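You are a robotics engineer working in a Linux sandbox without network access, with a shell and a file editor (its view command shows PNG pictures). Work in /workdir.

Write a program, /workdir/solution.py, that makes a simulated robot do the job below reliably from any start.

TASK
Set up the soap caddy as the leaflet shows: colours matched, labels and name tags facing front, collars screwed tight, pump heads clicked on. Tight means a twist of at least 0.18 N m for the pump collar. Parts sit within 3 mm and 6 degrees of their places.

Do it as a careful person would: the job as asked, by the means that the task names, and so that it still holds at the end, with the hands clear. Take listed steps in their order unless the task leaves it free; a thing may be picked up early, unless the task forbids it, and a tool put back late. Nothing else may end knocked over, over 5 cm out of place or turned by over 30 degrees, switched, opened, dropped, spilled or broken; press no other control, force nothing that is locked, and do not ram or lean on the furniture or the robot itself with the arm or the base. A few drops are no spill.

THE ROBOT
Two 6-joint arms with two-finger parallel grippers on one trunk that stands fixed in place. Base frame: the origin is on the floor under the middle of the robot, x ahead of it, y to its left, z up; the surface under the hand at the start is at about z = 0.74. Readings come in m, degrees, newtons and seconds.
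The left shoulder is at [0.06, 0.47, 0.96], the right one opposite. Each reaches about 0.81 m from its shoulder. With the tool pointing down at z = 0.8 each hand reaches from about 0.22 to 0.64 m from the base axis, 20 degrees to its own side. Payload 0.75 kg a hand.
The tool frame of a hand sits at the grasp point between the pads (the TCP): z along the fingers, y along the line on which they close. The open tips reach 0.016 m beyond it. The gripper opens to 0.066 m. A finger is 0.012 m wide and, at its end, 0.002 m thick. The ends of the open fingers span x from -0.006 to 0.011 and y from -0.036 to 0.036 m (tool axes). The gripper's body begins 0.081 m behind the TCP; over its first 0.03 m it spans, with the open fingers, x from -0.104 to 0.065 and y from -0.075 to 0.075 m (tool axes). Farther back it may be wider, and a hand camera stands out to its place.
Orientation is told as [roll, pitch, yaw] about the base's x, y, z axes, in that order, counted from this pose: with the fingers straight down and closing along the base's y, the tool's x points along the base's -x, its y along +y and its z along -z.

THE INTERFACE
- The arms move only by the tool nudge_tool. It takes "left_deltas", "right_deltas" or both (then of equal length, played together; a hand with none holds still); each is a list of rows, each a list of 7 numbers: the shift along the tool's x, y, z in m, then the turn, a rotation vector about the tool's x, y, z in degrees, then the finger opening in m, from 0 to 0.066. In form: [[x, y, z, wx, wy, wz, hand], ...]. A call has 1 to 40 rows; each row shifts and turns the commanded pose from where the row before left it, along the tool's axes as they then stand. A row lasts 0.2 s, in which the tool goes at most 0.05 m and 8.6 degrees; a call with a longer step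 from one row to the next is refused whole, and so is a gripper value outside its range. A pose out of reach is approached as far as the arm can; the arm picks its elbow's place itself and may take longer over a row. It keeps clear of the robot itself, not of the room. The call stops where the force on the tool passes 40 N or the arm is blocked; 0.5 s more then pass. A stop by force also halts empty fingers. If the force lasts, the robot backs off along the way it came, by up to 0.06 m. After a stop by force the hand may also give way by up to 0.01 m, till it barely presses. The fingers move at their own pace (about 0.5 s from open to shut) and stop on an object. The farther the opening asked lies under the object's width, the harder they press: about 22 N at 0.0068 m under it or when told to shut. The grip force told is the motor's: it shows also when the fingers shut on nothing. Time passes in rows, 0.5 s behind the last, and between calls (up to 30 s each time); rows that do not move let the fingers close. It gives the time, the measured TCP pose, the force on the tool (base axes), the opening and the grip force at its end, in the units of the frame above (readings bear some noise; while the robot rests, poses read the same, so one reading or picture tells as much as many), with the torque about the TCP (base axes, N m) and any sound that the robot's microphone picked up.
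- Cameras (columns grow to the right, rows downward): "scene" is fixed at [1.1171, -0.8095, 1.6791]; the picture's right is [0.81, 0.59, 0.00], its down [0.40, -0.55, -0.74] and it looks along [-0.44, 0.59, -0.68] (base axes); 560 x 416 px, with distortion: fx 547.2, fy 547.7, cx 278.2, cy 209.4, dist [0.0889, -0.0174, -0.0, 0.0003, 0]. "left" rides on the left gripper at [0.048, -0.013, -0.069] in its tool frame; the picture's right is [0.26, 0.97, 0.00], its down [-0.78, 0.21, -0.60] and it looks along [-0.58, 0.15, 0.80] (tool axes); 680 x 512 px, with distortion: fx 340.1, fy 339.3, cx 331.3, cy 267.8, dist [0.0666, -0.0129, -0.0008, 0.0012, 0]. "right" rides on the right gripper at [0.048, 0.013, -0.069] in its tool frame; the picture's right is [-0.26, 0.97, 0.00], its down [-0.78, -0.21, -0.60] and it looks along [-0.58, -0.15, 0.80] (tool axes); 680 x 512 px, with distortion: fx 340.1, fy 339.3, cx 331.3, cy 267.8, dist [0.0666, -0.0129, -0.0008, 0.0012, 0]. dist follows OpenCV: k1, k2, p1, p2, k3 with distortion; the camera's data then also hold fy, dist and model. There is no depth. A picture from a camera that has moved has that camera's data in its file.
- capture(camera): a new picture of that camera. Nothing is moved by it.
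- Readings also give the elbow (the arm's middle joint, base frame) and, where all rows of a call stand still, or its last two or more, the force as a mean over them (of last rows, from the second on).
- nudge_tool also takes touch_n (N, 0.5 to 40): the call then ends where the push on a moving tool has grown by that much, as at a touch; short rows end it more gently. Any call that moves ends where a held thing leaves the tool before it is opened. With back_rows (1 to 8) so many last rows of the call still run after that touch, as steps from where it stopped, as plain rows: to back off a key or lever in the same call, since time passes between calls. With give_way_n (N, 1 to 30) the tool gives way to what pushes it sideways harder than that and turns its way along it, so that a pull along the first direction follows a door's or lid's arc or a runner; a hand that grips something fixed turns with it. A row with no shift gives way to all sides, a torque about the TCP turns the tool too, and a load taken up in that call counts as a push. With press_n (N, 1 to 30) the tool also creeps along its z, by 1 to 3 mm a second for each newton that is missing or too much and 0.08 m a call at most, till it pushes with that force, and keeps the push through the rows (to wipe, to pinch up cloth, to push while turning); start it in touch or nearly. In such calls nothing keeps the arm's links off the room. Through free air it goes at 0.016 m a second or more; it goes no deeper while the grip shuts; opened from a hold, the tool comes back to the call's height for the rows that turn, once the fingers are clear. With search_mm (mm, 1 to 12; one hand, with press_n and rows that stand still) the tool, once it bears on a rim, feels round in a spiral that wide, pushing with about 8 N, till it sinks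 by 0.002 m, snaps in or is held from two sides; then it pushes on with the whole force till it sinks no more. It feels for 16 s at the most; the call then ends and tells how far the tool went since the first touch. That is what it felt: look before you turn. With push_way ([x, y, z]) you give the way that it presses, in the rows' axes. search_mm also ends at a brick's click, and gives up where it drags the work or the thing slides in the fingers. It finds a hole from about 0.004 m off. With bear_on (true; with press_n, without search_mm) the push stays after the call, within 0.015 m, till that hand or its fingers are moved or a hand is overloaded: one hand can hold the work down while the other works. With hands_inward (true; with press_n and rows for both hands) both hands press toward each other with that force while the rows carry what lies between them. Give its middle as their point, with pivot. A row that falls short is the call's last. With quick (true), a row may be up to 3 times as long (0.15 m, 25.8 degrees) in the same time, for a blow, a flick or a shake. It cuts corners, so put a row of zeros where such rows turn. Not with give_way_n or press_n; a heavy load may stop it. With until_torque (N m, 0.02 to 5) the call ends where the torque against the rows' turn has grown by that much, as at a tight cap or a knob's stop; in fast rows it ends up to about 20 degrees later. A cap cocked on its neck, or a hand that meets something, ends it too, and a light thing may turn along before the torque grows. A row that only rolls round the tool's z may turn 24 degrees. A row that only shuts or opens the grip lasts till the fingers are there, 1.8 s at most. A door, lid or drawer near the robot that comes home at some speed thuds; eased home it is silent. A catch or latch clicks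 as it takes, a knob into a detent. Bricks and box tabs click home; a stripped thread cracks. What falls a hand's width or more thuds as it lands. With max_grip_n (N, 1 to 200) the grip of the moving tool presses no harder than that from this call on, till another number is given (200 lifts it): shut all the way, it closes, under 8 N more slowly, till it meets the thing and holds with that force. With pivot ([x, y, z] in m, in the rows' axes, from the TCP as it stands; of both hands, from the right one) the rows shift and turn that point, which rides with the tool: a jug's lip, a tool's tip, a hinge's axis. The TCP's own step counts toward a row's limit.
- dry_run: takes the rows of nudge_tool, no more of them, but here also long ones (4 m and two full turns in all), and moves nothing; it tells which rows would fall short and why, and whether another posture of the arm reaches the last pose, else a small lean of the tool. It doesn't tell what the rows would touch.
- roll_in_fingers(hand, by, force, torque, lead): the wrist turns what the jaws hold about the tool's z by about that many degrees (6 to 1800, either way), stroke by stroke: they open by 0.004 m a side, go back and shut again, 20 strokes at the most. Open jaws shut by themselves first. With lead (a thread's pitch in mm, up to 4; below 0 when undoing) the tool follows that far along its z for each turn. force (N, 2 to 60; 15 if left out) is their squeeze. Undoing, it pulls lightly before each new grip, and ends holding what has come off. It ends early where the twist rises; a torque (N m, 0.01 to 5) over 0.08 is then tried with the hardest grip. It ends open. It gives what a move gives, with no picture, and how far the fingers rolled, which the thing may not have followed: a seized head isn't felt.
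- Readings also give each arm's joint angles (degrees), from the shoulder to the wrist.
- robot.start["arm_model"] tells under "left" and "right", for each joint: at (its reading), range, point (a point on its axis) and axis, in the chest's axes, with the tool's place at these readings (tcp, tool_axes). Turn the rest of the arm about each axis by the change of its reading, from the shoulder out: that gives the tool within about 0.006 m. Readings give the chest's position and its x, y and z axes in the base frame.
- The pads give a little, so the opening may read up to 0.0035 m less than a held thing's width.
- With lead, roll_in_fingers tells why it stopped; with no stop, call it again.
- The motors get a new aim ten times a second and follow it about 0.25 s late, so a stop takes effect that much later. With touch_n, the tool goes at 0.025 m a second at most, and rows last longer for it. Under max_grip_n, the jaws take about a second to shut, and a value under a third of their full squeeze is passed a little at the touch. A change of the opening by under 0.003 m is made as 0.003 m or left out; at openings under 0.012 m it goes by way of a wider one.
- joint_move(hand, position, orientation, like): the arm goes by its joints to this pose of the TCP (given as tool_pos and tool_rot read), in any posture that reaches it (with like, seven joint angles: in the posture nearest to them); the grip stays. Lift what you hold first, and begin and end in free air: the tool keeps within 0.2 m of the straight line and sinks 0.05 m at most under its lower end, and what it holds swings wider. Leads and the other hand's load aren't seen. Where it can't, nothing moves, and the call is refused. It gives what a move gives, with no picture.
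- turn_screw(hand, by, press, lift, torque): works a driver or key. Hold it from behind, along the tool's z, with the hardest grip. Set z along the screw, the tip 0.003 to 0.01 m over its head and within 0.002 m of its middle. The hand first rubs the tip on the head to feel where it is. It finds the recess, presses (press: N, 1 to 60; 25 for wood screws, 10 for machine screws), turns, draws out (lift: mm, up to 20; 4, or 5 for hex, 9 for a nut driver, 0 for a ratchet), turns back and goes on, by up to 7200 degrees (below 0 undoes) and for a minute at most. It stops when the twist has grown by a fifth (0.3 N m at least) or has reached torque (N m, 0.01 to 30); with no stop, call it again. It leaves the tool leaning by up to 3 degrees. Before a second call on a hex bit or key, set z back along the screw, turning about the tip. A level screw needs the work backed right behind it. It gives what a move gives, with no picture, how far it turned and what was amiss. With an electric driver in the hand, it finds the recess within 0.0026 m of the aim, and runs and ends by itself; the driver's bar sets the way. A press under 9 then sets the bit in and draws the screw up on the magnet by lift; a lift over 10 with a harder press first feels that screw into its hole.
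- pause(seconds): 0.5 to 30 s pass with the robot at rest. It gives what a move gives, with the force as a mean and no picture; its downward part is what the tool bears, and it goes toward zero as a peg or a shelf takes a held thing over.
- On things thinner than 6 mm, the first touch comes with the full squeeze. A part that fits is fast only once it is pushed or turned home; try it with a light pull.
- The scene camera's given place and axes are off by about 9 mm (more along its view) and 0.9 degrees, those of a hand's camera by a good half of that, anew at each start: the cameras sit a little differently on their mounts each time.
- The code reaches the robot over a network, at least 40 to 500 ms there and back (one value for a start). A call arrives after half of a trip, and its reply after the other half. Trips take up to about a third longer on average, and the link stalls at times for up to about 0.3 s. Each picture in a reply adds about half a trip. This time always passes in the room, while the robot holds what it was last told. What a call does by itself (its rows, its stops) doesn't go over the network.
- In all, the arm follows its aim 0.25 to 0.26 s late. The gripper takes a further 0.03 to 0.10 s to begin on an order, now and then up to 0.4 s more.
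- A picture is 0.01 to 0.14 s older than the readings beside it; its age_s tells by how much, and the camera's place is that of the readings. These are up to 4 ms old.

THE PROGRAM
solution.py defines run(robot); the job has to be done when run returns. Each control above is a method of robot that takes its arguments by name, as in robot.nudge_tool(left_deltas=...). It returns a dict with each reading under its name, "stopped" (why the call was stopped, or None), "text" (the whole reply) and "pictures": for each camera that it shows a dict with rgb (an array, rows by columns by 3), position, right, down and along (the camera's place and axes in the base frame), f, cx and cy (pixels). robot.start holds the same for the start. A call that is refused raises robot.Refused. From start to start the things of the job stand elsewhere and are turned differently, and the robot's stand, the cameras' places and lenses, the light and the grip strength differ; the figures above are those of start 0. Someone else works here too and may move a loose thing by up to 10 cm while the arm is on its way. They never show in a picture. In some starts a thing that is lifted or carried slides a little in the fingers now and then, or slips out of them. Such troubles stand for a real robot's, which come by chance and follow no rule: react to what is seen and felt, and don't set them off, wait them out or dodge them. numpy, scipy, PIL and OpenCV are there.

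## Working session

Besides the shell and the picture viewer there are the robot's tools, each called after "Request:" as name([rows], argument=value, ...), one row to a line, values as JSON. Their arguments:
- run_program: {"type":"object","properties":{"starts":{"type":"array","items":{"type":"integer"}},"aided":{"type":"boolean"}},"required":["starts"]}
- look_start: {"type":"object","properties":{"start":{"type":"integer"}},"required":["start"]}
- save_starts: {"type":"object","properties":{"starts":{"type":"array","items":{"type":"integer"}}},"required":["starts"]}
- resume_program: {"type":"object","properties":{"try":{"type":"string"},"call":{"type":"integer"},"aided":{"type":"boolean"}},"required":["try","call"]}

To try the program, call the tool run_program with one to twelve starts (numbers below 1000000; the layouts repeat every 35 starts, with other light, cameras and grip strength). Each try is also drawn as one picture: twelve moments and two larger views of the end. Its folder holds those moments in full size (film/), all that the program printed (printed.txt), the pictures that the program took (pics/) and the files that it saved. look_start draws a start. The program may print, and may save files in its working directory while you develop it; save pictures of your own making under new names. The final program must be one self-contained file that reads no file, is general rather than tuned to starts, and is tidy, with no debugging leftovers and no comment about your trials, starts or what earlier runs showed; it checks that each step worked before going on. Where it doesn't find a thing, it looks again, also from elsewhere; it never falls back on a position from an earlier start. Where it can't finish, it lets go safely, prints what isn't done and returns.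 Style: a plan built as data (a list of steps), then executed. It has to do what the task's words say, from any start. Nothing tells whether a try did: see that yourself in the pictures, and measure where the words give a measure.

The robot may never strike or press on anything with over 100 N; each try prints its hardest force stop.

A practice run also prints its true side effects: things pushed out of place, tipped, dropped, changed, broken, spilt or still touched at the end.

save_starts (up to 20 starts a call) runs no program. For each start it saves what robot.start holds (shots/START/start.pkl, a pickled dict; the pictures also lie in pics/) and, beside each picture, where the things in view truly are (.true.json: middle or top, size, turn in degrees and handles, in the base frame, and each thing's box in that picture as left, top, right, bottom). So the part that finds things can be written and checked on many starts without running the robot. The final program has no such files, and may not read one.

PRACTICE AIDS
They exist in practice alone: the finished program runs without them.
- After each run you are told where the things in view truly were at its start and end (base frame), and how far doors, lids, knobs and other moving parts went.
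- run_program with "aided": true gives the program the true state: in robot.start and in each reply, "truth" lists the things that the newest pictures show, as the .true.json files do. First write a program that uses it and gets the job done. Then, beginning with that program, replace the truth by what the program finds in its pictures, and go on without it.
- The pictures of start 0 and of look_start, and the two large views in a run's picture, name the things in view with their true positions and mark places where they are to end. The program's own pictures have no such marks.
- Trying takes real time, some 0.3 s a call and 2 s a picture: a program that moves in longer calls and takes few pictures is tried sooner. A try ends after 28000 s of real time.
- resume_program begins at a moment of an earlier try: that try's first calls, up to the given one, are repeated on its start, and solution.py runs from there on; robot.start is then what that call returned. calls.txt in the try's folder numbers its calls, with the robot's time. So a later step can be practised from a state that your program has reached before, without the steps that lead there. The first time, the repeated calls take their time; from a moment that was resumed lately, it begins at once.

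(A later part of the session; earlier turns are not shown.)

```bash
cd /workdir; cat dev/i_find.py; cat dev/m_job.py
```

```text
# ---------------------------------------------------------------------- finding things

TABLE_HEIGHT = 740.0
SCANNED_YAWS = {"caddy": range(-60, 61, 6), "bottle": range(-45, 45, 15), "tag": range(-90, 90, 15),
                "clip": range(0, 360, 15), "head": range(0, 360, 15), "collar": [0], "pump": []}
LOOKOUTS = [(50, -290), (50, 290), (30, 0)] + [(x, y) for x in (180, -40) for y in (-400, -140, 140, 400)]
Print = namedtuple("Print", "x half_width heights plain_heights contrast faces")
PRINTED = {"bottle": Print(25.0, 12, (49, 88), (40, 96), 0.22, 4), "tag": Print(2.0, 15, (26, 28), (21, 33), 0.12, 2)}


class Failure(Exception):
    """A step went wrong in a way that further tries would not mend."""


def square(half, pitch):
    """Points on a level grid about the origin."""
    line = np.arange(pitch / 2 - half, half, pitch)
    return np.stack(np.meshgrid(line, line, [0.0]), -1).reshape(-1, 3)


def scan(shot, body, centre, offsets, yaws, blur=2.0):
    """Try an upright body at offsets from a centre. Returns the best share of its outline on edges, and the pose."""
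    best = (0.0, None)
    for yaw in yaws:
        outline = shot.whole_outline(body, upright(*centre, yaw), max(body.shape.radius / 8, 4))
        if len(outline) > 5:
            pixels = shot.view.project(outline.seen + (offsets @ shot.camera.frame[:3, :3])[:, None])
            scores = outline.scores(pixels, blur) / len(outline)
            if scores.max() > best[0]:
                best = (scores.max(), upright(*(centre + offsets[scores.argmax()]), yaw))
    return best


def find_kit(picture):
    """The pose of the kit in the robot's base frame, from its two trays in the scene's picture; or None."""
    belief, view = Belief(), View(picture)
    shot = Shot(view, Body(belief, None, view.stated, spread(6, 0.6)))
    shape = Shape([[carry(frame, ring) for ring in SHAPES["tray"].solids[0]] for _, frame, _ in FIXTURES[:2]])
    trays = Body(belief, None, np.eye(4), flat(40, 3), shape, TONES["tray"])
    trays.local = scan(shot, trays, np.array([520, 0, TABLE_HEIGHT]), square(260, 6.5), range(-15, 16, 3))[1]
    adjust(belief, shot, [trays], (4, 3, 2, 1.4, 1))
    return trays.frame if shot.outline(trays).match() > 0.4 else None


def print_contrast(shot, thing, frame):
    """How much brighter the front face is where its print belongs than where it is plain; 0 if not in view."""
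    x, half, *strips, _, _ = PRINTED[thing.kind]
    frame = inverse(shot.camera.frame) @ frame
    points = carry(frame, [[(x, y, z) for y in np.linspace(-half, half, 15) for z in heights] for heights in strips])
    pixels = shot.view.project(points)
    clear = (shot.view.shows(pixels) & unscreened(points.reshape(-1, 3), shot.screens(thing)).reshape(2, -1)).all(0)
    if clear.mean() < 0.5 or unit(points[0, 0]) @ frame[:3, 0] > -0.2:
        return 0.0
    return np.subtract(*sample(shot.view.tones, pixels)[:, clear, 0].mean(1))


class Finder(Cell):
    """Finding where things stand."""

    @property
    def missing(self):
        return [thing for thing in self.things if thing.lost and thing.kind != "holder"]

    def nearest_arm(self, point):
        """The arm to look at a point with: a free one if there is one."""
        return min(self.arms.values(), key=lambda arm: size(arm.shoulder.frame[:3, 3] - point) + 1e3 * bool(arm.held))

    def locate(self, thing, across=(), rise=60):
        """Look at a thing from one side after another, ever less sure of its place; then search for it.
        The first look is square to the lines in across."""
        middle = carry(thing.frame, thing.shape.middle)
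        arm = self.nearest_arm(middle)
        for attempt, arm in enumerate((arm, arm, arm.other)):
            joints = self.viewpoint(arm, middle, 130 + thing.shape.radius, rise, across, spare=thing.shape.radius)
            if joints is not None and not arm.held:
                arm.opening = OPEN
                self.travel(arm, joints)
                if self.look(arm).get(thing, 0) > (0.45 if thing.parent else 0.6):
                    return
                across = [middle - arm.camera.frame[:3, 3]]
                thing.loosen(flat(3 * (attempt + 1), 4 * (attempt + 1)))
        thing.lost, thing.missed = True, 0
        self.find_lost(middle[:2])

    def review(self):
        """Make sure of the things that pictures have cast doubt on. One that has not moved just shows faintly."""
        for thing in self.things:
            if thing.missed >= DOUBTFUL and not thing.lost and not self.holder_of(thing):
                print('   review', thing)
                before = thing.frame
                self.locate(thing)
                thing.is_faint = size(step_between(before, thing.frame)[:3]) < 2
        self.find_lost()

    def find_lost(self, near=None):
        """Search the table, from a spot on if one is given, till nothing is missing."""
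        for spot in LOOKOUTS if near is None else [near] + sorted(LOOKOUTS, key=lambda spot: size(spot - near)):
            if self.missing:
                self.survey(spot)
        if self.missing:
            raise Failure("not found: " + ", ".join(map(str, self.missing)))

    def survey(self, spot):
        """Look at a spot of the table from several sides, and seek the lost things in these pictures."""
        point, shots = np.r_[spot, 15.0], []
        arm = self.nearest_arm(point)
        try:
            for distance, rise, across in ((330, 70, []), (260, 55, [(0, 1, 0)]), (260, 60, [(1, 0, 0)])):
                joints = self.viewpoint(arm, point, distance, rise, across, spare=140)
                if joints is not None:
                    arm.opening = 0.0 if arm.held else OPEN
                    self.travel(arm, joints)
                    self.look(arm)
                    shots.append(self.last_shot.frozen())
            absent = set()
            for thing in self.missing:
                if str(thing) not in absent and not self.seek(thing, point, shots):
                    absent.add(str(thing))
            dbg_survey(self, shots)
        finally:
            if shots:
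                self.belief.drop_from(shots[0].camera)

    def seek(self, thing, point, shots):
        """Scan pictures for a thing about a point, and test the likeliest poses in all of them."""
        room = self.room(without=self.missing + self.all("holder"))
        kept, best = self.belief.keep(), (0.6, None)
        for shot in shots:
            hits = []
            for centre in point + square(180, 90):
                centre[2], offsets = ground(*centre[:2]), square(45, 3)
                offsets = offsets[room.gaps(np.c_[centre + offsets + 19 * UP, np.full(len(offsets), 8)][:, None]) > 0]
                if len(offsets) and (centre - shot.camera.frame[:3, 3]) @ shot.camera.frame[:3, 2] > 120:
                    hits.append(scan(shot, thing, centre, offsets, SCANNED_YAWS[thing.kind]))
            for score, frame in sorted(hits, key=lambda hit: -hit[0])[:4]:
                if score > 0.2:
                    match = self.test(thing, frame, shots)
                    print('      hit', thing, round(score, 2), round(match, 2), thing.frame[:3, 3], round(yaw_of(thing.frame)))
                    if match > best[0]:
                        best = (match, self.belief.keep())
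                    self.belief.restore(kept)
            if best[0] > 0.75:
                break
        if best[1]:
            self.belief.restore(best[1])
            thing.loosen(flat(1.5, 2))
            if thing.kind in PRINTED:
                self.face_front(thing, shots)
        return not thing.lost

    def test(self, thing, frame, shots):
        """Put a thing at a pose, fit it to the pictures that show it, and tell how well they bear it out."""
        frame[2, 3] = ground(*frame[:2, 3])
        thing.put(None, frame, flat(3, 6))
        thing.lost = False
        shots = [shot for shot in shots if shot.may_show(thing) and shot.share_shown(thing) > 0.5]
        for shot in shots:
            self.fit_together(shot, [thing], 0.0)
        outlines = [shot.outline(thing) for shot in shots]
        return sum(outline.match() * len(outline) for outline in outlines) / (sum(map(len, outlines)) + 8)

    def face_front(self, thing, shots):
        """Of a thing's like faces, make that one its front which has the print."""
        mark = PRINTED[thing.kind]
        frames = [thing.local @ upright(0, 0, 0, 360 * k / mark.faces) for k in range(mark.faces)]
        contrasts = [max(print_contrast(shot, thing, frame) for shot in shots) for frame in frames]
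        print('      print', thing, np.array(contrasts))
        if max(contrasts) > contrasts[0] + mark.contrast:
            thing.local = frames[np.argmax(contrasts)]


# ---------------------------------------------------------------------- the job

ROUND_PARTS, STANDING_PARTS = ("pump", "collar"), ("bottle", "collar", "clip", "head")
CADDY_SPOTS = [upright(x, y, 0) for x, ys in ((-43, (-37, -18, 0, 18, 37)), (-15, (-30, 0, 30)), (15, (0,)))
               for y in ys]
FROM_BEHIND, FROM_THE_SIDE = [(0, 1, 0), (0.85, 0, 0.5)], [(1, 0, 0.45)]
ALLOWED_SHIFT, ALLOWED_TURN, LIMIT_SHIFT, LIMIT_TURN = 1.8, 3.0, 3.0, 6.0
UNDOABLE, ELBOW_ROOM = 100.0, 95.0


class Job(Hands):
    """Where each part belongs, and getting it there."""

    def places(self, kind, colour, any_way_round=False):
        """The sites at which a part of a kind is in its place at the station of a colour."""
        fit = FITS[kind]
        base, = self.all(fit.base, None if fit.base == "caddy" else colour)
        station = pose((0, PITCH * (COLOURS.index(colour) - 1) * (base is self.caddy), 0))
        return [Site(base, station @ upright(*fit.seat, yaw), (fit.entry + 12) * fit.way)
                for yaw in (range(0, 360, 30) if kind in ROUND_PARTS or any_way_round else [0])]

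    def occupant(self, kind, colour):
        place = self.places(kind, colour)[0]
        return next((thing for thing in self.all(kind) if thing.parent is place.base and not thing.lost
                     and size(thing.local[:3, 3] - place.seat[:3, 3]) < 16), None)

    def part_for(self, kind, colour):
        """The part for a station: the one of its colour, or one that is there, in a hand or still loose."""
        held = [arm.held for arm in self.arms.values() if arm.held and arm.held.kind == kind]
        loose = sorted((thing for thing in self.all(kind) if thing.parent is None), key=lambda thing: thing.frame[1, 3])
        return next(filter(None, [*self.all(kind, colour), self.occupant(kind, colour), *held, *loose]))

    def rests(self, thing, room):
        """Where a thing can be put down on its way: in the empty places of its kind, or on free ground.
        A clip may sit on a stem any way round, also on its own."""
        sites = [site for colour in COLOURS if thing.kind in ("tag", "bottle", "pump", "clip")
                 and self.occupant(thing.kind, colour) in (None, thing)
                 for site in self.places(thing.kind, colour, thing.kind == "clip")[colour == thing.colour:]]
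        return sites + ([] if thing.kind in ("tag", "pump") else self.free_ground(thing, room))

    def free_ground(self, thing, room):
        return free_spots(room, thing.kind, spots(range(-80, 181, 35), range(-385, 386, 35)))

    def next_leg(self, thing, goals):
        """How best to go on bringing a thing to a goal, from where it stands or is held.
        A tag may go from hand to hand."""
        arms, room, holder = self.arms.values(), self.room(without=[thing]), self.holder_of(thing)
        if holder:
            fetch = [(holder, [holder.hold._replace(tool=inverse(thing.local))], np.zeros(1))]
        else:
            source = Site(thing.parent, thing.local, FITS[thing.kind].lift * UP)
            fetch = choices_at(arms, room, thing.kind, source, thing.failed_holds)
        leg = plan_carry(arms, room, thing.kind, fetch, goals, functools.cache(lambda: self.rests(thing, room)))
        if thing.kind != "tag":
            return leg
        first = cheapest(Leg(arm, holds[costs.argmin()], None, costs.min()) for arm, holds, costs in fetch)
        return cheapest([leg, plan_passes(first, easiest(arms, room, "tag", goals[0]))])

    def put_aside(self, arm):
        """Stand the held thing on free ground; a tag or a pump, which cannot stand, where it was taken."""
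        thing, room = arm.held, self.room(without=self.missing)
        sites = [thing.last_site] if thing.kind in ("tag", "pump") else self.free_ground(thing, room)
        hold = arm.hold._replace(tool=raised(arm.hold.tool, 6))
        self.set_down(arm, cheapest(best_legs([(arm, [hold], 0)], room, sites)).site)

    def deposit(self, arm, site):
        """Leave the held thing at a site."""
        thing = arm.held
        thing.next_site = site
        if site.base is None:
            return self.set_down(arm, site)
        if not self.insert(arm, site.base, site.seat):
            if thing.kind not in ("tag", "pump"):
                self.put_aside(arm)
            raise Trouble(f"the {thing} does not go into its place")
        height = max(self.way_out(thing, site.base, site.seat), 0) if thing.kind == "collar" else 0
        self.leave_in(arm, site.base, raised(site.seat, height))

    def bring(self, thing, goals):
        """Bring a thing to one of the goals, by way of rests or of the other hand if need be."""
        for _ in range(5):
            leg = self.next_leg(thing, goals)
            if leg.arm is None:
                break
            arm = leg.arm
            print('==', thing, desc(leg, thing), leg.site.frame[:3, 3], 'passes', len(leg.passes))
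            if arm.held is not thing:
                self.take(arm, thing, leg.hold)
            for hold in leg.passes:
                self.hand_over(arm, hold)
                arm = arm.other
            self.deposit(arm, leg.site)
            if any(leg.site is goal for goal in goals):
                return
        raise Trouble(f"the {thing} cannot be brought to its place")

    def rehearse(self, carries, spot, later):
        """What it would cost to do carries with the caddy at a spot; what can wait counts for a tenth."""
        kept, total = self.belief.keep(), 0.0
        self.caddy.local = spot
        for carry_now, weight in [*zip(carries, itertools.repeat(1.0)), *zip(later, itertools.repeat(0.1))]:
            thing, goals = self.part_for(*carry_now), self.places(*carry_now)
            total += weight * min(self.next_leg(thing, goals).cost, UNDOABLE)
            thing.put(goals[0].base, goals[0].seat, spread(0, 0))
        self.belief.restore(kept)
        return total

    def find_parts(self):
        """Find every part; the tags' holders are under the tags."""
        for arm in self.arms.values():
            arm.relax()
        self.find_lost()
        for holder, tag in zip(self.all("holder"), self.all("tag")):
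            holder.local, holder.lost = tag.frame.copy(), False

    def clear_way(self, colour):
        """If a bottle keeps the hands from a tag, stand that bottle behind the tray."""
        tag, = self.all("tag", colour)
        bottle = min(self.all("bottle"), key=tag.distance_to)
        source = Site(None, tag.frame, FITS["tag"].lift * UP)
        hindered, free = [easiest(self.arms.values(), self.room(without=gone), "tag", source).cost
                          for gone in ([tag], [tag, bottle])]
        if hindered > free + 0.7 or self.holder_of(bottle):
            sites = free_spots(self.room(without=[bottle]), "bottle", spots([-170], range(-400, -279, 30)))
            self.bring(bottle, [site for site in sites if site.frame[0, 0] > 0.99])

    def arrange_caddy(self, carries, later=()):
        """Draw the caddy to where the arms can best do the carries, unless it stands well enough."""
        costs = [self.rehearse(carries, spot, later) for spot in CADDY_SPOTS]
        target = CADDY_SPOTS[np.argmin(costs)]
        print('   spots', np.array(costs))
        for _ in range(7):
            miss, cost = step_between(self.caddy.frame, target), self.rehearse(carries, self.caddy.frame, later)
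            print('   caddy miss', mm(miss), round(cost, 1))
            will_do = abs(np.degrees(miss[5])) < 3 and cost < 1.15 * min(costs) + 2
            if will_do or size(miss[:2]) + 100 * abs(miss[5]) < 4:
                return
            self.drag(target)
        raise Trouble("the caddy does not come to where it is needed")

    def hindrance(self, thing, goals):
        """The loose neighbour that keeps the hands from a loose thing and can itself be fetched, if there is one."""
        for other in sorted(self.things, key=thing.distance_to):
            if other.kind in STANDING_PARTS and not other.parent and 0 < thing.distance_to(other) < ELBOW_ROOM:
                source = Site(None, other.local, FITS[other.kind].lift * UP)
                other.local = raised(source.seat, -1000)
                leg, other.local = self.next_leg(thing, goals), source.seat
                if leg.arm and easiest(self.arms.values(), self.room(without=[other]), other.kind, source).arm:
                    return other
        return None

    def stand_apart(self, thing):
        """Stand a thing, facing front, on ground that is well away from the other parts."""
        others = [other for other in self.things if other is not thing and other.kind not in ("tray", "holder")]
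        sites = [site for site in self.free_ground(thing, self.room(without=[thing])) if site.frame[0, 0] > 0.99]
        self.bring(thing, [site for site in sites if min(other.distance_to(site) for other in others) > ELBOW_ROOM])

    def put(self, kind, colour):
        """Put a part in its place at the station of a colour."""
        thing, goals = self.part_for(kind, colour), self.places(kind, colour)
        if thing is self.occupant(kind, colour) and (kind != "clip" or abs(yaw_of(thing.local)) < 20):
            return
        if not thing.parent and self.next_leg(thing, goals).arm is None:
            neighbour = self.hindrance(thing, goals)
            if str(neighbour) == str(thing):
                thing = neighbour
            elif neighbour:
                self.stand_apart(neighbour)
            elif kind == "tag":
                self.arrange_caddy([(kind, colour)])
        self.bring(thing, goals)

    def fasten(self, kind, colour):
        """Screw a collar tight or click a head on, unless that is done."""
        self.put(kind, colour)
        thing = self.occupant(kind, colour)
        if not thing.is_fast:
            self.tighten(thing) if kind == "collar" else self.press_again(thing, self.places(kind, colour)[0])

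    def check(self, kind, colour):
        """Look afresh at a part that sits loosely: put it back if it has gone, and straighten it if it has shifted."""
        self.fasten(kind, colour) if kind == "head" else self.put(kind, colour)
        thing, place = self.occupant(kind, colour), self.places(kind, colour)[0]
        thing.loosen(SEATED_DOUBTS[kind])
        self.park(self.nearest_arm(thing.frame[:3, 3]).other)
        self.locate(thing, FROM_BEHIND)
        miss = step_between(place.frame, thing.frame)
        print('   check', thing, mm(miss), err(self, thing), yaws(self, None))
        if size(miss[:3]) > ALLOWED_SHIFT or abs(np.degrees(miss[5])) > ALLOWED_TURN:
            if thing is self.occupant(kind, colour):
                self.straighten(thing, place)
            raise Trouble(f"the {thing} does not sit as it should")

    def confirm(self, kind, colour):
        """Look afresh at a clip that is under its head, and tap it back if it has shifted toward the limits.
        Sideways it keeps to the stem, as the head does."""
        clip, head, taps = self.occupant(kind, colour), self.occupant("head", colour), Counter()
        place = self.places(kind, colour)[0]
        while head and clip and clip.parent is place.base:
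            clip.put(place.base, upright(clip.local[0, 3], head.local[1, 3], place.seat[2, 3], yaw_of(clip.local)),
                     spread((1.5, 0.35, 0.05), (0.05, 0.05, 6)))
            self.locate(clip, FROM_THE_SIDE, 40)
            miss = inverse(place.frame) @ clip.frame
            out, turn = miss[0, 3], yaw_of(miss)
            print('   confirm', clip, mm(step_between(place.frame, clip.frame)), err(self, clip), fine(self, place.base), yaws(self, None))
            is_done = (out < 2.2 and abs(turn) < 3.7) or sum(taps.values()) == 6
            if is_done and size(miss[:3, 3]) < LIMIT_SHIFT and abs(turn) < LIMIT_TURN:
                return
            if is_done or clip.parent is not place.base:
                break
            way = (-1, 0, 0) if out >= 2.2 else (0, -np.sign(turn), 0)
            taps[way] += 1
            self.tap(clip, head, np.array(way), 0.4 * taps[way] + 0.5 * out * abs(way[0]))
        raise Failure(f"the {kind} is out of its place")

    def note_drop(self, thing):
        """A thing has slipped out: it is likely to be where it came from or was going, or else straight below."""
        x, y = thing.frame[:2, 3]
        sites = [site for site in (thing.last_site, thing.next_site) if site and size(site.frame[:2, 3] - (x, y)) < 15]
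        base, seat, _ = sites[0] if sites else (None, upright(x, y, ground(x, y), yaw_of(thing.frame)), None)
        thing.put(base, seat, spread(3, (1, 1, 5)))
        thing.missed = DOUBTFUL

    def recover(self):
        """After trouble: note what has dropped, open empty fingers and draw the hands back."""
        for arm in self.arms.values():
            if arm.held and (arm.held.is_fast or arm.width < 0.4 * arm.hold.width):
                self.note_drop(arm.held)
                arm.held = None
            if arm.held:
                arm.held.put(arm.tool, inverse(arm.hold.tool), sliding(3, 3) + spread(0.3, 1))
            arm.relax()
            if not arm.held and not arm.opening and arm.width > 1:
                arm.grip(min(arm.width + 16, OPEN))
            arm.back_out()

    def attempt(self, step):
        """Do a step, with further tries after trouble. Returns None, or what went wrong in the end."""
        trouble = None
        for thing in self.things:
            thing.is_faint = False
        for _ in range(5):
            try:
                if trouble:
                    self.recover()
                if step.action not in (Job.find_parts, Job.withdraw):
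                    self.review()
                return step.action(self, *step.arguments)
            except (Trouble, self.robot.Refused) as error:
                trouble = str(error)
                print('TROUBLE', step.text, ':', trouble, self.robot.calls)
            except Failure as error:
                return str(error)
            except Exception as error:  # whatever else goes wrong, the hands still have to let go safely
                trouble = repr(error)
                print('TROUBLE CRASH', step.text, traceback.format_exc())
        return trouble

    def withdraw(self):
        """Put down what is still held, and take the hands away."""
        self.recover()
        for arm in self.arms.values():
            if arm.held:
                self.put_aside(arm)
        for arm in self.arms.values():
            self.park(arm)

    def work(self, plan):
        """Go through the steps. After one that fails the hands let go, and stop if the rest depends on it."""
        for number, step in enumerate(plan):
            trouble = self.attempt(step)
            if trouble:
                say(f"Could not {step.text}: {trouble}.")
                if self.attempt(PLAN[-1]) or step.action in (Job.find_parts, Job.put, Job.fasten):
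                    say("Not done:", "; ".join(later.text for later in plan[number:]))
                    return


Step = namedtuple("Step", "text action arguments")
CARRIES = {kind: [(kind, colour) for colour in COLOURS[::way]]
           for kind, way in (("tag", -1), ("bottle", -1), ("pump", 1), ("collar", 1), ("clip", -1), ("head", 1))}
AFTER_TAGS = [each for kind in CARRIES if kind != "tag" for each in CARRIES[kind]]


def steps_for(kind, *actions):
    """For each station in turn, a step for each of the texts, actions and kinds of parts."""
    return [Step(text.format(colour), action, (*(other or [kind]), colour))
            for _, colour in CARRIES[kind] for text, action, *other in actions]


PLAN = [
    Step("find the parts", Job.find_parts, ()),
    *[Step(f"clear the way to the {colour} tag", Job.clear_way, (colour,)) for colour in COLOURS],
    Step("draw the caddy within reach for the tags", Job.arrange_caddy, (CARRIES["tag"], AFTER_TAGS)),
    *steps_for("tag", ("put the {} name tag into its slot", Job.put)),
    Step("draw the caddy within reach for the rest", Job.arrange_caddy, (AFTER_TAGS,)),
    *steps_for("bottle", ("stand the {} bottle in its pocket", Job.put)),
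    *steps_for("pump", ("put a pump into the {} bottle", Job.put)),
    *steps_for("collar", ("put a collar on the {} bottle", Job.put),
               ("screw the {} bottle's collar tight", Job.fasten)),
    *steps_for("clip", ("slide the {} lock clip on", Job.put)),
    *steps_for("head", ("see that the {} lock clip sits right", Job.check, "clip"),
               ("click a head onto the {} bottle", Job.fasten)),
    *steps_for("head", ("see that the {} bottle's head faces front", Job.check)),
    *steps_for("clip", ("see that the {} lock clip is still on", Job.confirm)),
    Step("take the hands away", Job.withdraw, ()),
]
```

```bash
cd /workdir; grep -an "STEP 2[3-9]" runs/075_start320/log.txt; awk '/STEP 25/{f=1} f' runs/075_start320/log.txt | cut -c1-230 | head -120
```

```text
441:STEP 23 slide the teal lock clip on call 687 t 1297.5 cpu 198
479:STEP 24 see that the teal lock clip sits right call 754 t 1367.4 cpu 208
483:STEP 25 click a head onto the teal bottle call 758 t 1375.0 cpu 208
516:STEP 26 see that the orange lock clip sits right call 812 t 1432.0 cpu 216
628:STEP 27 click a head onto the orange bottle call 894 t 1631.4 cpu 293
STEP 25 click a head onto the teal bottle call 758 t 1375.0 cpu 208
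== head left lean 42 az 165 down w23.6 cost 1.90 [-58.47 -68.8  144.48] passes 0
   look 241 sighted tool [ 1.33  0.87 -0.06  0.01 -0.07  0.24] l  0.1s
      spout 28 [-19. -15. -14.  -9.  -8.  -6. -16. -18. -11.  -0. -11. -12. -10.  -7.  -3.  -0.  -0.]
   look 242 sighted tool [ 0.03 -0.24 -0.29 -0.11  0.02 -0.02] l head:0.00 0.1s
   look 243 grasp tool [ 0.08 -0.15  0.05  0.07 -0.07 -0.14] l  0.1s
   look 244 held [np.float64(0.85), np.float64(0.82), np.float64(0.76), np.float64(0.78)] [-1.09  0.04 -0.31 -1.1  -1.02 -1.05]
      spout -24 [17. 20. 25. 22. 21. 19. 17. 16. 16. 13. 16. 14. 15. 18. 15. 18. 21.]
   look 246 held2 [np.float64(0.56), np.float64(0.34), np.float64(0.31), np.float64(0.59)] [-1.08 -0.06 -0.37 -0.37 -0.62  0.38]
   look 247 line_up tool [ 0.39  0.07 -0.14 -0.02 -0.03  0.04] l head:0.71 0.2s
      own [-1.62  2.27 14.01  0.86  0.68  0.24] [-0.98 -0.14 -0.48 -0.44 -0.38  0.03] truth-belief [-0.3   0.3   0.04]
   look 248 line_up tool [-0.17 -0.15  0.15  0.   -0.01  0.07] r caddy:0.73 head:0.56 0.3s
      obs [-1.76  2.38 14.04  0.73 -0.01  0.03] [-0.89 -0.13 -0.59 -0.68 -1.05  0.15] truth-belief [-0.06  0.18 -0.14]
      reach [-1.53  1.05 17.91  0.26  0.21 -0.18]
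      down [-0.3   0.08 10.94  0.2   0.02 -0.05]
      press 3 [-0.05 -0.39  8.76  0.15 -0.08 -0.1 ] t=1413.0 F=[-1.1  1.6  5.9] M=[0.11 0.01 0.05] w=23.7/26.0 
      press 6 [ 0.09 -0.11  5.18  0.37 -0.13  0.17] t=1413.8 F=[-2.9  5.6  9.8] M=[-0.16 -0.13 -0.05] w=23.7/25.6 FINE B(-59.1,-68.7) c(-0.7,0.0,124 y2) h(-0.3,0.0,142 y2 t2)
      ! 1414.7 ['heard: snap']
      press 9 [-0.47  0.31  0.44  0.63 -0.06  0.21] t=1414.7 F=[ 1.4 -3.7 13.2] M=[ 0.04 -0.16  0.03] w=23.7/26.3 FINE B(-59.1,-68.7) c(-0.7,1.0,124 y2) h(-0.3,0.0,138 y2 t2)
   look 250 held2 [np.float64(0.53), np.float64(0.47), np.float64(0.44), np.float64(0.48)] [-1.03 -0.14 -0.4  -0.89  0.07  0.32]
      ease [-0.42 -2.28] [-0.28 -2.79  3.15  2.6   0.05  0.2 ] [-0.42 -2.28 -0.  ] FINE B(-59.1,-68.7 t1) c(0.3,-0.0,124 y2 t1) h(0.7,-0.0,137 y2 t2)
      spout -12 [ 9.  7. 12.  8.  8. 12.  3.  4.  1. -0.  2. -1.  2.  3.  0.  3.  4.]
   look 252 held2 [np.float64(0.55), np.float64(0.51), np.float64(0.51), np.float64(0.52)] [-1.03 -0.17 -0.44  8.08  0.57 10.23]
      ease [-2.85 -2.69] [ -0.45  -6.38   7.73   2.96  -0.45 -12.52] [-2.85 -2.69 -0.  ] FINE B(-58.1,-69.7 t2) c(1.3,-1.1,124 y3 t2) h(2.7,-2.3,137 y3 t2)
   look 254 held2 [np.float64(0.54), np.float64(0.53), np.float64(0.49), np.float64(0.43)] [-0.91 -0.23 -0.54  8.55  0.99 10.44]
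      ease [-2.63  0.51] [ -0.52  -4.66  12.32   1.56  -0.33 -12.83] [-2.63  0.51 -0.  ] FINE B(-58.1,-70.7 t2) c(1.3,-2.1,124 y3 t2) h(2.7,-3.3,137 y3 t2)
   look 256 held2 [np.float64(0.52), np.float64(0.2), np.float64(0.16), np.float64(0.41)] [-0.87 -0.26 -0.53  9.14  1.29 10.93]
      ease [-0.44  0.49] [ -0.51  -4.26  13.42   1.67   0.77 -13.93] [-0.44  0.49 -0.  ] FINE B(-59.1,-70.7 t2) c(0.3,-2.1,124 y3 t2) h(0.7,-2.2,137 y3 t2)
      home [  0.84  -4.14  13.43   1.57   1.2  -13.8 ] t=1426.3 F=[-0.5  1.4 -0.6] M=[-0.01  0.08  0.01] w=23.5/26.0 truth-belief [-0.12  4.32  0.86]
      relaxed t=1428.7 F=[ 0.6  0.1 -1.4] M=[ 0.    0.06 -0.01] w=23.5/26.3 FINE B(-59.1,-70.7 t2) c(0.3,-2.1,124 y3 t2) h(0.7,-2.2,138 y3 t2)
   look 257 sighted tool [ 0.22  0.43  0.11  0.11 -0.06  0.05] l  0.1s
   seated [ 0.04 -0.14  0.8  -0.4   0.32  2.21] truth-belief [-1.07 -0.48  0.21] 811 TRUE c(-1,-1,-8d) c(2,0,1d) c(1,0,1d) h(-0,-1,3d)
SAVED s26 call 812
STEP 26 see that the orange lock clip sits right call 812 t 1432.0 cpu 216
   review teal clip
   look 258 locate tool [ 0.05 -0.38  0.04 -0.11 -0.01 -0.01] r caddy:0.87 teal clip:0.35 0.7s
   look 259 locate tool [ 0.11 -0.12 -0.21 -0.13 -0.05 -0.02] r caddy:0.77 0.3s
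   look 260 locate tool [ 0.32 -0.29  0.21 -0.07 -0.16  0.03] l caddy:0.75 0.3s
   look 261 survey tool [-0.22 -0.19 -0.25 -0.13  0.04  0.01] r tray:0.91 leaflet:0.98 caddy:0.74 0.3s
   look 262 survey tool [-0.05 -0.16  0.03 -0.08  0.01 -0.01] r tray:0.84 leaflet:0.82 caddy:0.78 0.3s
   look 263 survey tool [ 0.15 -0.81  0.15 -0.13 -0.07 -0.01] r tray:0.92 tray:0.95 leaflet:0.74 caddy:0.79 0.3s
      hit teal clip 0.53 0.0 [-152.35 -109.34    0.  ] -150
      hit teal clip 0.52 0.0 [-155.35  -43.34    0.  ] 15
      hit teal clip 0.49 0.0 [-179.35   58.66    0.  ] 105
      hit teal clip 0.44 0.0 [-140.35  -76.34    0.  ] 165
      hit teal clip 0.52 0.0 [-206.35 -124.34    0.  ] 30
      hit teal clip 0.47 0.0 [-131.35   -4.34    0.  ] 135
      hit teal clip 0.45 0.0 [-230.35   -1.34    0.  ] -120
      hit teal clip 0.38 0.0 [-131.35  -73.34    0.  ] 120
      hit teal clip 0.49 0.0 [-140.35   79.66    0.  ] -60
      hit teal clip 0.49 0.0 [-146.35   85.66    0.  ] 150
      hit teal clip 0.36 0.0 [-155.35  -88.34    0.  ] -120
      hit teal clip 0.29 0.0 [-146.35  -58.34    0.  ] -45
   look 267 survey tool [ 0.04  0.28 -0.65 -0.07 -0.04  0.05] r tray:0.95 tray:0.96 leaflet:0.90 caddy:0.82 0.2s
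   look 268 survey tool [ 0.34 -0.46 -0.03 -0.06 -0.12 -0.11] r tray:1.00 leaflet:1.00 caddy:0.89 0.3s
   look 269 survey tool [ 0.19 -0.15 -0.16 -0.1  -0.06 -0.01] r tray:0.93 leaflet:0.97 caddy:0.82 0.2s
      hit teal clip 0.54 0.0 [-146.5  -99.5    0. ] 120
      hit teal clip 0.41 0.0 [-128.5  -93.5    0. ] -105
      hit teal clip 0.3 0.0 [-143.5  -45.5    0. ] -60
      hit teal clip 0.23 0.21 [  98.75 -144.06    0.  ] -18
      hit teal clip 0.44 0.0 [36.5 29.5  0. ] -150
      hit teal clip 0.43 0.0 [ 27.5 -54.5   0. ] 0
      hit teal clip 0.36 0.0 [-125.5 -123.5    0. ] 75
      hit teal clip 0.26 0.0 [-134.5 -105.5    0. ] -30
      hit teal clip 0.56 0.0 [-152.5  -96.5    0. ] 120
      hit teal clip 0.36 0.0 [-128.5  -96.5    0. ] -105
      hit teal clip 0.27 0.0 [-146.5  -42.5    0. ] -60
      hit teal clip 0.26 0.0 [-125.5   32.5    0. ] 45
   look 273 survey tool [ 0.39 -0.22  0.24  0.01 -0.01 -0.15] r tray:1.00 tray:0.99 leaflet:0.97 caddy:0.85 0.3s
   look 274 survey tool [-0.11 -0.19 -0.24 -0.02  0.01  0.11] r tray:0.83 tray:0.83 leaflet:0.72 rack:0.80 caddy:0.75 0.3s
   look 275 survey tool [ 0.15 -0.4  -0.07 -0.01 -0.01 -0.  ] r tray:1.00 tray:0.79 leaflet:0.99 rack:0.98 caddy:0.78 0.4s
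      hit teal clip 0.5 0.0 [-148.5   85.5    0. ] 120
      hit teal clip 0.41 0.0 [-133.5   91.5    0. ] 165
      hit teal clip 0.39 0.0 [-145.5 -103.5    0. ] -105
      hit teal clip 0.25 0.0 [-55.5 124.5   0. ] -45
      hit teal clip 0.53 0.0 [-142.5  -97.5    0. ] -15
      hit teal clip 0.44 0.0 [-139.5  -82.5    0. ] -60
      hit teal clip 0.3 0.32 [-43.48 135.79  -0.  ] 151
      hit teal clip 0.29 0.0 [-142.5   91.5    0. ] 150
      hit teal clip 0.46 0.0 [-130.5   97.5    0. ] -150
      hit teal clip 0.45 0.0 [-130.5  -73.5    0. ] -150
      hit teal clip 0.35 0.0 [-142.5   88.5    0. ] 60
      hit teal clip 0.3 0.0 [-148.5 -112.5    0. ] -150
      spout -24 [11. 15. 24. 20. 15. 14. 11.  8.  4.  2.  1.  1.  1.  3.  3.  2.  3.]
   look 279 survey tool [ 0.11 -0.29 -0.41  0.1  -0.11 -0.03] l tray:0.91 tray:0.84 leaflet:1.00 rack:0.94 caddy:0.64 0.4s
   look 280 survey tool [ 0.23 -0.46  0.69 -0.11 -0.04  0.02] l tray:1.00 leaflet:1.00 rack:0.78 caddy:0.76 0.2s
   look 281 survey tool [ 0.14 -0.34  0.14 -0.04 -0.04  0.03] l tray:0.42 tray:0.96 leaflet:0.96 rack:0.71 caddy:0.79 teal bottle:0.38 0.5s
      hit teal clip 0.51 0.0 [-164.5   -5.5    0. ] -120
      hit teal clip 0.45 0.0 [-155.5   72.5    0. ] 30
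      hit teal clip 0.44 0.0 [-128.5   33.5    0. ] -105
      hit teal clip 0.3 0.26 [132.66 142.05   0.  ] 18
      hit teal clip 0.38 0.0 [-125.5   18.5    0. ] -105
      hit teal clip 0.28 0.0 [-128.5   51.5    0. ] 45
      hit teal clip 0.27 0.0 [60.5 45.5  0. ] -45
      hit teal clip 0.26 0.0 [-131.5    9.5    0. ] 45
      hit teal clip 0.53 0.0 [-149.5  -14.5    0. ] -120
      hit teal clip 0.35 0.0 [-128.5   18.5    0. ] 30
      hit teal clip 0.34 0.0 [-143.5   57.5    0. ] 75
      hit teal clip 0.3 0.0 [-128.5   69.5    0. ] -165
   look 285 survey tool [-0.21 -0.   -0.03 -0.01 -0.    0.07] r tray:1.00 tray:0.95 caddy:0.75 0.2s
   look 286 survey tool [ 0.44 -0.7  -0.07 -0.16 -0.11 -0.02] r tray:1.00 0.0s
   look 287 survey tool [-0.27  0.05 -0.05  0.06  0.07  0.02] r tray:1.00 caddy:0.69 0.1s
   look 291 survey tool [-0.44  0.26 -0.14  0.    0.08  0.11] r tray:0.97 leaflet:0.91 caddy:0.72 0.1s
   look 292 survey tool [ 0.38 -0.17 -0.21 -0.1  -0.05 -0.13] r tray:0.95 leaflet:0.56 caddy:0.61 0.1s
   look 293 survey tool [ 0.17 -0.62 -0.29 -0.16 -0.02 -0.06] r tray:0.96 leaflet:0.97 0.1s
      hit teal clip 0.23 0.0 [-128.5 -111.5    0. ] 135
      hit teal clip 0.21 0.15 [-115.57 -228.32    0.  ] 66
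      hit teal clip 0.25 0.14 [-117.66 -301.14    0.  ] 65
      hit teal clip 0.21 0.14 [-116.51 -287.11    0.  ] -74
      hit teal clip 0.21 0.14 [ -81.9  -129.43    0.  ] -121
      hit teal clip 0.26 0.11 [  11.75 -435.41   -0.  ] -141
      hit teal clip 0.21 0.1 [ 202.59 -424.8    -0.  ] -46
   look 297 survey tool [ 0.08  0.2  -0.52  0.08  0.03  0.07] l tray:0.99 caddy:0.75 0.2s
   look 298 survey tool [ 0.64  0.68 -0.    0.13 -0.13  0.07] l tray:1.00 0.0s
   look 299 survey tool [ 0.07 -0.06 -0.3   0.02 -0.    0.06] l tray:1.00 caddy:0.75 purple bottle:0.48 0.2s
   look 303 survey tool [-0.21  0.12 -0.26  0.02  0.1   0.01] r tray:1.00 leaflet:0.98 0.1s
   look 304 survey tool [-0.34  0.25 -0.19  0.09  0.04  0.19] r tray:1.00 leaflet:0.80 0.1s
   look 305 survey tool [ 0.34 -0.23  0.02 -0.07 -0.1   0.08] r tray:0.99 0.0s
      hit teal clip 0.22 0.07 [ 115.8  -424.43    0.  ] -28
      hit teal clip 0.22 0.11 [-113.09 -237.59    0.  ] 74
```

```bash
cd /workdir; cat dev/h_cell.py; cat dev/e_parts.py
```

```text
# ---------------------------------------------------------------------- the table and what is on it

PARKED, DOUBTFUL = joints_for(pose((330, 0, 110), TOOL_DOWN))[0], 2


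class Thing(Body):
    """A part of the kit. It is lost while its place is not known, and missed by pictures that should show it."""

    def __init__(self, belief, kind, local, doubt, colour=None):
        super().__init__(belief, None, local, doubt, SHAPES[kind], TONES.get(colour or kind))
        self.kind, self.colour, self.missed, self.steps_turned, self.failed_holds = kind, colour, 0, 0, []
        self.lost = self.is_fast = self.is_faint = False
        self.last_site = self.next_site = None

    def __str__(self):
        return f"{self.colour} {self.kind}" if self.colour else self.kind

    def distance_to(self, other):
        """How far off another thing or a site is, as seen from above."""
        return size((other.frame - self.frame)[:2, 3])


def flat(shift, turn):
    """The doubt of something that stands on a level surface."""
    return spread((shift, shift, 0.05), (0.05, 0.05, turn))


def ground(x, y):
    """The height of the surface at a spot."""
    return TRAY_FLOOR * (np.abs(TRAYS - (x, y)) < TRAY_HALF).all(1).any()


def spots(xs, ys):
    return [upright(x, y, ground(x, y)) for x in xs for y in ys]


class Cell:
    """The robot, the kit, and looking at the kit."""

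    def __init__(self, robot, kit):
        """kit: the pose of the world's frame in the robot's base frame, roughly."""
        self.robot, self.belief, self.last_shot = robot, Belief(), None
        self.stand = Body(self.belief, None, inverse(kit), spread(0, 0))
        self.stand.loosen(spread((14, 14, 3), (0.2, 0.2, 0.9)), kit[:3, 3])
        self.arms = {side: Arm(robot, self.belief, self.stand, side) for side in SIGN}
        for side, arm in self.arms.items():
            arm.other = self.arms["left" if side == "right" else "right"]
        self.things = [Thing(self.belief, kind, frame, spread(*doubt)) for kind, frame, doubt in FIXTURES]
        for kind, colour in LOOSE_PARTS:
            self.things.append(Thing(self.belief, kind, np.eye(4), spread(0, 0), colour))
            self.things[-1].lost = True
        self.caddy, = self.all("caddy")

    def all(self, kind, colour=None):
        return [thing for thing in self.things if thing.kind == kind and colour in (None, thing.colour)]

    def holder_of(self, thing):
        return next((arm for arm in self.arms.values() if arm.held is thing), None)

    def shot(self, arm):
        view = View(self.robot.capture(camera=arm.side)["pictures"][arm.side])
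        return Shot(view, arm.camera, [(arm.tool, 1.0), (arm.other.tool, 2.0), (arm.other.palm, 4.0)], self.things)

    def fit(self, shot, things):
        """Fit things to a picture, first those whose places are well known, then the others one by one.
        Returns how well each that should show there matches; a bottle is also borne out by what sits on it."""
        doubts = {thing: thing.doubt_against(thing.parent) for thing in things if thing.kind != "holder"
                  and not thing.lost and shot.may_show(thing) and len(shot.outline(thing)) >= 12}
        known = [thing for thing in doubts if doubts[thing] < 1.3]
        is_unsure, kept = known and known[0].doubt_against(shot.camera) > 6, self.belief.keep()
        matches = self.fit_together(shot, known, 0.6 if is_unsure else 0.45)
        if is_unsure and max((matches[thing] for thing in known if thing.kind == "tray"), default=1) < 0.65:
            self.belief.restore(kept)
            return {}
        for thing in sorted(doubts, key=doubts.get):
            is_near = thing.doubt_against(thing.parent) < 3
            if thing not in matches and (is_near or shot.share_shown(thing) > 0.55):
                matches.update(self.fit_together(shot, [thing], 0.45 if is_near else 0.65))
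        for thing in matches:
            if thing.kind == "head" and self.turn_spout(shot, thing):
                matches.update(self.fit_together(shot, [thing], 0.0))
        for thing, match in list(matches.items()):
            if thing.parent in matches and thing.parent is not self.caddy:
                matches[thing.parent] = max(matches[thing.parent], match)
        self.count_misses(shot, matches)
        return matches

    def count_misses(self, shot, matches):
        """Note the things that are not where a picture should show them; the caddy may go with all that is on it."""
        for thing, match in matches.items():
            if match > 0.5:
                thing.missed = 0
            elif match < 0.3 and (thing.kind, thing.colour) in LOOSE_PARTS and shot.share_shown(thing) > 0.6:
                thing.missed += 1
        riders = [match for thing, match in matches.items() if thing.rides_on(self.caddy)]
        if matches.get(self.caddy, 1) < 0.3 and len(riders) > 2 and np.median(riders) < 0.5:
            self.caddy.missed = DOUBTFUL

    def fit_together(self, shot, things, least):
        kept, matches = self.belief.keep(), {}
        while things:
            matches.update(settle(self.belief, shot, things))
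            worst = min(matches[thing] for thing in things)
            if worst > least:
                break
            self.belief.restore(kept)
            things = [thing for thing in things if matches[thing] > min(least, worst + 0.15)]
        return matches

    def turn_spout(self, shot, head):
        """A head matches fairly well however it is turned: turn it if it matches clearly better so."""
        local, scores = head.local, {}
        for turn in range(-32, 33, 4):
            head.local = local @ upright(0, 0, 0, turn)
            outline = shot.outline(head)
            scores[turn] = (outline.match(2.5) - 0.5) * len(outline)
        turn = max(scores, key=scores.get)
        is_turned = abs(turn) > 4 and scores[turn] > scores[0] + 8
        head.local = local @ upright(0, 0, 0, turn * is_turned)
        if is_turned:
            print('      spout', turn, np.array(list(scores.values())).round())
            axis = np.r_[0, 0, 0, np.radians(3) * local[:3, 2]]
            head.loosen(np.outer(axis, axis))
        return is_turned

    def look(self, arm):
        """Take a picture with an arm's camera and fit the things to it. Returns their matches."""
        self.last_shot = self.shot(arm)
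        return self.fit(self.last_shot, self.things)

    def room(self, arm=None, without=(), later=()):
        """What is in an arm's way: the things, and the other arm where it is and will later be."""
        things = [thing for thing in self.things if thing not in without
                  and not any(thing.rides_on(each.tool) for each in self.arms.values())]
        if arm is None:
            return Room(things)
        balls = arm.other.balls(np.array([arm.other.joints, *later])).reshape(-1, 4)
        tips = np.r_[carry(arm.other.frame, FINGERTIP), 25]
        return Room(things, np.vstack([balls[balls[:, 3] > 7], tips]) + [0, 0, 0, 8])

    def travel(self, arm, joints, later=()):
        """Take an arm to joint angles by a clear route. The other arm makes way if it stands in that
        route, or where the arm will be later."""
        room = self.room(arm)
        is_free = Room([], room.balls).gaps(arm.balls(np.array([joints, *later]))).min() > 10
        path = route(arm, room, joints) if is_free or arm.other.held else None
        if path is None and not arm.other.held:
            self.park(arm.other)
            path = route(arm, self.room(arm), joints)
        if path is None:
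            raise Trouble(f"no clear route for the {arm.side} arm")
        arm.fly(path)

    def park(self, arm):
        path = route(arm, self.room(arm), PARKED)
        if path is None:
            raise Trouble(f"the {arm.side} arm cannot get out of the way")
        arm.fly(path)

    def viewpoint(self, arm, point, distance, rise, across=(), later=(), spare=15.0):
        """Joint angles from which an arm's camera sees a point, as near as may be to a distance and an
        angle of rise, and square to the lines in across; None if there are none. spare: how near the
        point the line of sight may pass through things."""
        grid = np.array(list(itertools.product(distance * np.array([0.8, 1, 1.25, 1.6]), range(10, 90, 11),
                                               range(0, 360, 20), range(0, 360, 45))))
        far, up, around, roll = grid.T
        axes = Rotation.from_euler("ZYZ", np.c_[around, -90 - up, roll], degrees=True).as_matrix() @ about("x", -8)
        back = np.c_[np.cos(np.radians(around)), np.sin(np.radians(around)), np.tan(np.radians(up))]
        cameras = np.tile(np.eye(4), (len(grid), 1, 1))
        cameras[:, :3, :3], cameras[:, :3, 3] = axes, point + far[:, None] * unit(back)
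        joints, costs = arm.solve(cameras @ inverse(arm.camera.local))
        costs += 6 * np.log(far / distance) ** 2 + ((up - rise) / 20) ** 2 + 0.15 * ((joints - arm.joints) ** 2).sum(1)
        costs += 5 * sum((unit(back) @ unit(line)) ** 2 for line in across)
        order = np.argsort(costs)[:np.isfinite(costs).sum()]
        room = self.room(arm, later=later)
        screens = self.room(arm, [thing for thing in self.things if thing.lost], later)
        for batch in np.array_split(order, len(order) // 60 + 1) if len(order) else ():
            sight = point + np.linspace(spare, far[batch] - 20, 20).T[..., None] * unit(back[batch])[:, None]
            clear = (room.gaps(arm.balls(joints[batch]), 100.0) > arm.berth + 1) & \
                (screens.gaps(np.concatenate([sight, np.zeros(sight.shape[:2] + (1,))], -1)) > 0)
            if clear.any():
                return joints[batch[clear.argmax()]]
        return None


# ---------------------------------------------------------------------- the kit

COLOURS = ("teal", "orange", "purple")
TONES = {"teal": unit([0, -1, 0.1]), "orange": unit([0, 0.8, -0.6]), "purple": unit([0, 0.3, 0.95]),
         "caddy": unit([0, 0.75, -0.65]), "tray": unit([0, 0.75, -0.65]), "head": -BRIGHT}
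PITCH, POCKET_X, POCKET_HALF, SLOT_X, CADDY_TOP = 72.0, -10.0, 25.4, 35.1, 34.0
TRAY_HALF, TRAY_FLOOR, BOTTLE_TOP = (150.0, 135.0), 4.0, 119.0
TRAYS = np.array([(50.0, -290.0), (50.0, 290.0)])
FIXTURES = [("tray", upright(*middle, 0), ((0.3, 0.3, 0.05), 0.05)) for middle in TRAYS] + [
    ("leaflet", np.eye(4), ((2, 2, 0.05), (0.05, 0.05, 0.5))),
    ("rack", upright(-62, 290, 0), ((0.5, 0.5, 0.05), (0.05, 0.05, 0.2))),
    *[("pump", upright(-62, 290 + y, 8), ((1.5, 1.5, 0.2), (1, 1, 0))) for y in (-PITCH, 0, PITCH)]]
LOOSE_PARTS = [("caddy", None), *itertools.product(("bottle", "tag", "clip"), COLOURS),
               *itertools.product(("head", "collar", "holder"), [None] * 3)]


def kit_shapes():
    slab = box(-45.2, 45.2, -112.2, 112.2, 0, CADDY_TOP)
    holes = [ring for y in (-PITCH, 0, PITCH) for ring in (
        rounded(POCKET_HALF, POCKET_HALF, 6.1, CADDY_TOP, POCKET_X, y),
        box(SLOT_X - 2.2, SLOT_X + 2.2, y - 22.3, y + 22.3, 0, CADDY_TOP)[1])]
    label = np.array([(25, 16.8, 92.3), (25, -16.8, 92.3), (25, -16.8, 44.8), (25, 16.8, 44.8)])
    nozzle = [circle(radius, x)[:, [2, 0, 1]] + [0, 0, z] for radius, x, z in ((5.3, 8, 16.9), (3.05, 39.5, 14.2))]
    prong = np.array([(5.3, 10.9), (-8.4, 10.9), (-11.3, 9.8), (-7.3, 7.15), (6.5, 7.15)])
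    corner = np.array([(11.6, 6), (5.3, 10.9), (6.5, 7.15)])
    sheet = [np.array([(x, 210.3, z), (x - 2, 210.3, z), (x - 2, -210.3, z), (x, -210.3, z)])
             for x, z in ((-99.5, 4.4), (-251.3, 265.1))]
    return {
        "caddy": Shape([slab], [(slab[1], 1)] + [(ring, -1) for ring in holes]),
        "tray": Shape([[rounded(*TRAY_HALF, 11.8, z) for z in (0, 9.8)]]),
        "rack": Shape([box(-17.1, 17.1, -112.2, 112.2, 114.4, 118.4)], creases=True),
        "holder": Shape([box(-4, 4, -24, 24, 0, 12)]),
        "leaflet": Shape([sheet]),
        "bottle": Shape([[rounded(25, 25, 9.5, 0), rounded(25, 25, 9.5, 97.9), circle(13, 105)],
                         turned((11.7, 103), (11.7, BOTTLE_TOP))], [(circle(9.6, BOTTLE_TOP), -1), (label, 1)]),
        "tag": Shape([box(-2, 2, -22, 22, 0, 36)], creases=True),
        "pump": Shape([turned((12.1, 111.5), (12.1, 113.1)), turned((6.6, 113.1), (6.6, 128.5)),
                       turned((3.9, 128.5), (3.9, 142), (3.1, 143)), turned((2, 70), (8, 83.4), (8, 111.5)),
                       turned((2, 0), (2, 70))], [(circle(12.1, 113.1), 0)]),
        "collar": Shape([turned((15.8, 0), (15.8, 14.8), (15.1, 16))], [(circle(6.5, 16), 0), (circle(15.1, 16), 0)]),
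        "head": Shape([turned((11.8, 0), (11.8, 16)), turned((13, 16), (13, 18.9), (11, 21)), nozzle]),
        "clip": Shape([prism(piece[::way] * [1, way], 0, 12) for piece in (prong, corner) for way in (1, -1)]
                      + [prism([(11.6, 6), (6.5, 7.15), (6.5, -7.15), (11.6, -6)], 0, 12),
                         box(10.6, 24.7, -3.6, 3.6, 0, 12)]),
    }


SHAPES = kit_shapes()


def block(half_x, half_y, low, high, radius=0.0, x=0.0, y=0.0, slope=0.0):
    """An upright block with rounded sides, as its frame, its half sizes and the sides' radius."""
    return (pose((x, y, 0), about("y", slope)) @ upright(0, 0, (low + high) / 2),
            np.array([half_x, half_y, (high - low) / 2]), radius)


def rod(radius, low, high):
    return block(radius, radius, low, high, radius)


BULK = {
    "caddy": [block(45.2, 112.2, 0, CADDY_TOP)],
    "tray": [],
    "holder": [block(6, 26, 0, 12)],
    "rack": [block(17.1, 112.2, 114, 118.4)] + [block(17.1, 3, 0, 114, y=y) for y in (-109.2, 109.2)],
    "leaflet": [block(5, 213, 0, 309, x=-98, slope=-30.2)],
    "bottle": [block(25, 25, 0, 101, 6), rod(12, 101, BOTTLE_TOP)],
    "tag": [block(2.1, 22, 0, 36)],
    "pump": [rod(2, 0, 70), rod(8, 70, 111.5), rod(12.1, 111.5, 113.1), rod(6.6, 113.1, 128.5), rod(3.9, 128.5, 143)],
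    "collar": [rod(15.8, 0, 16)],
    "head": [rod(13, 0, 21), block(15, 4.5, 11, 21, x=25)],
    "clip": [block(11.5, 10.9, 0, 12), block(7, 3.6, 0, 12, x=17.7)],
}
```

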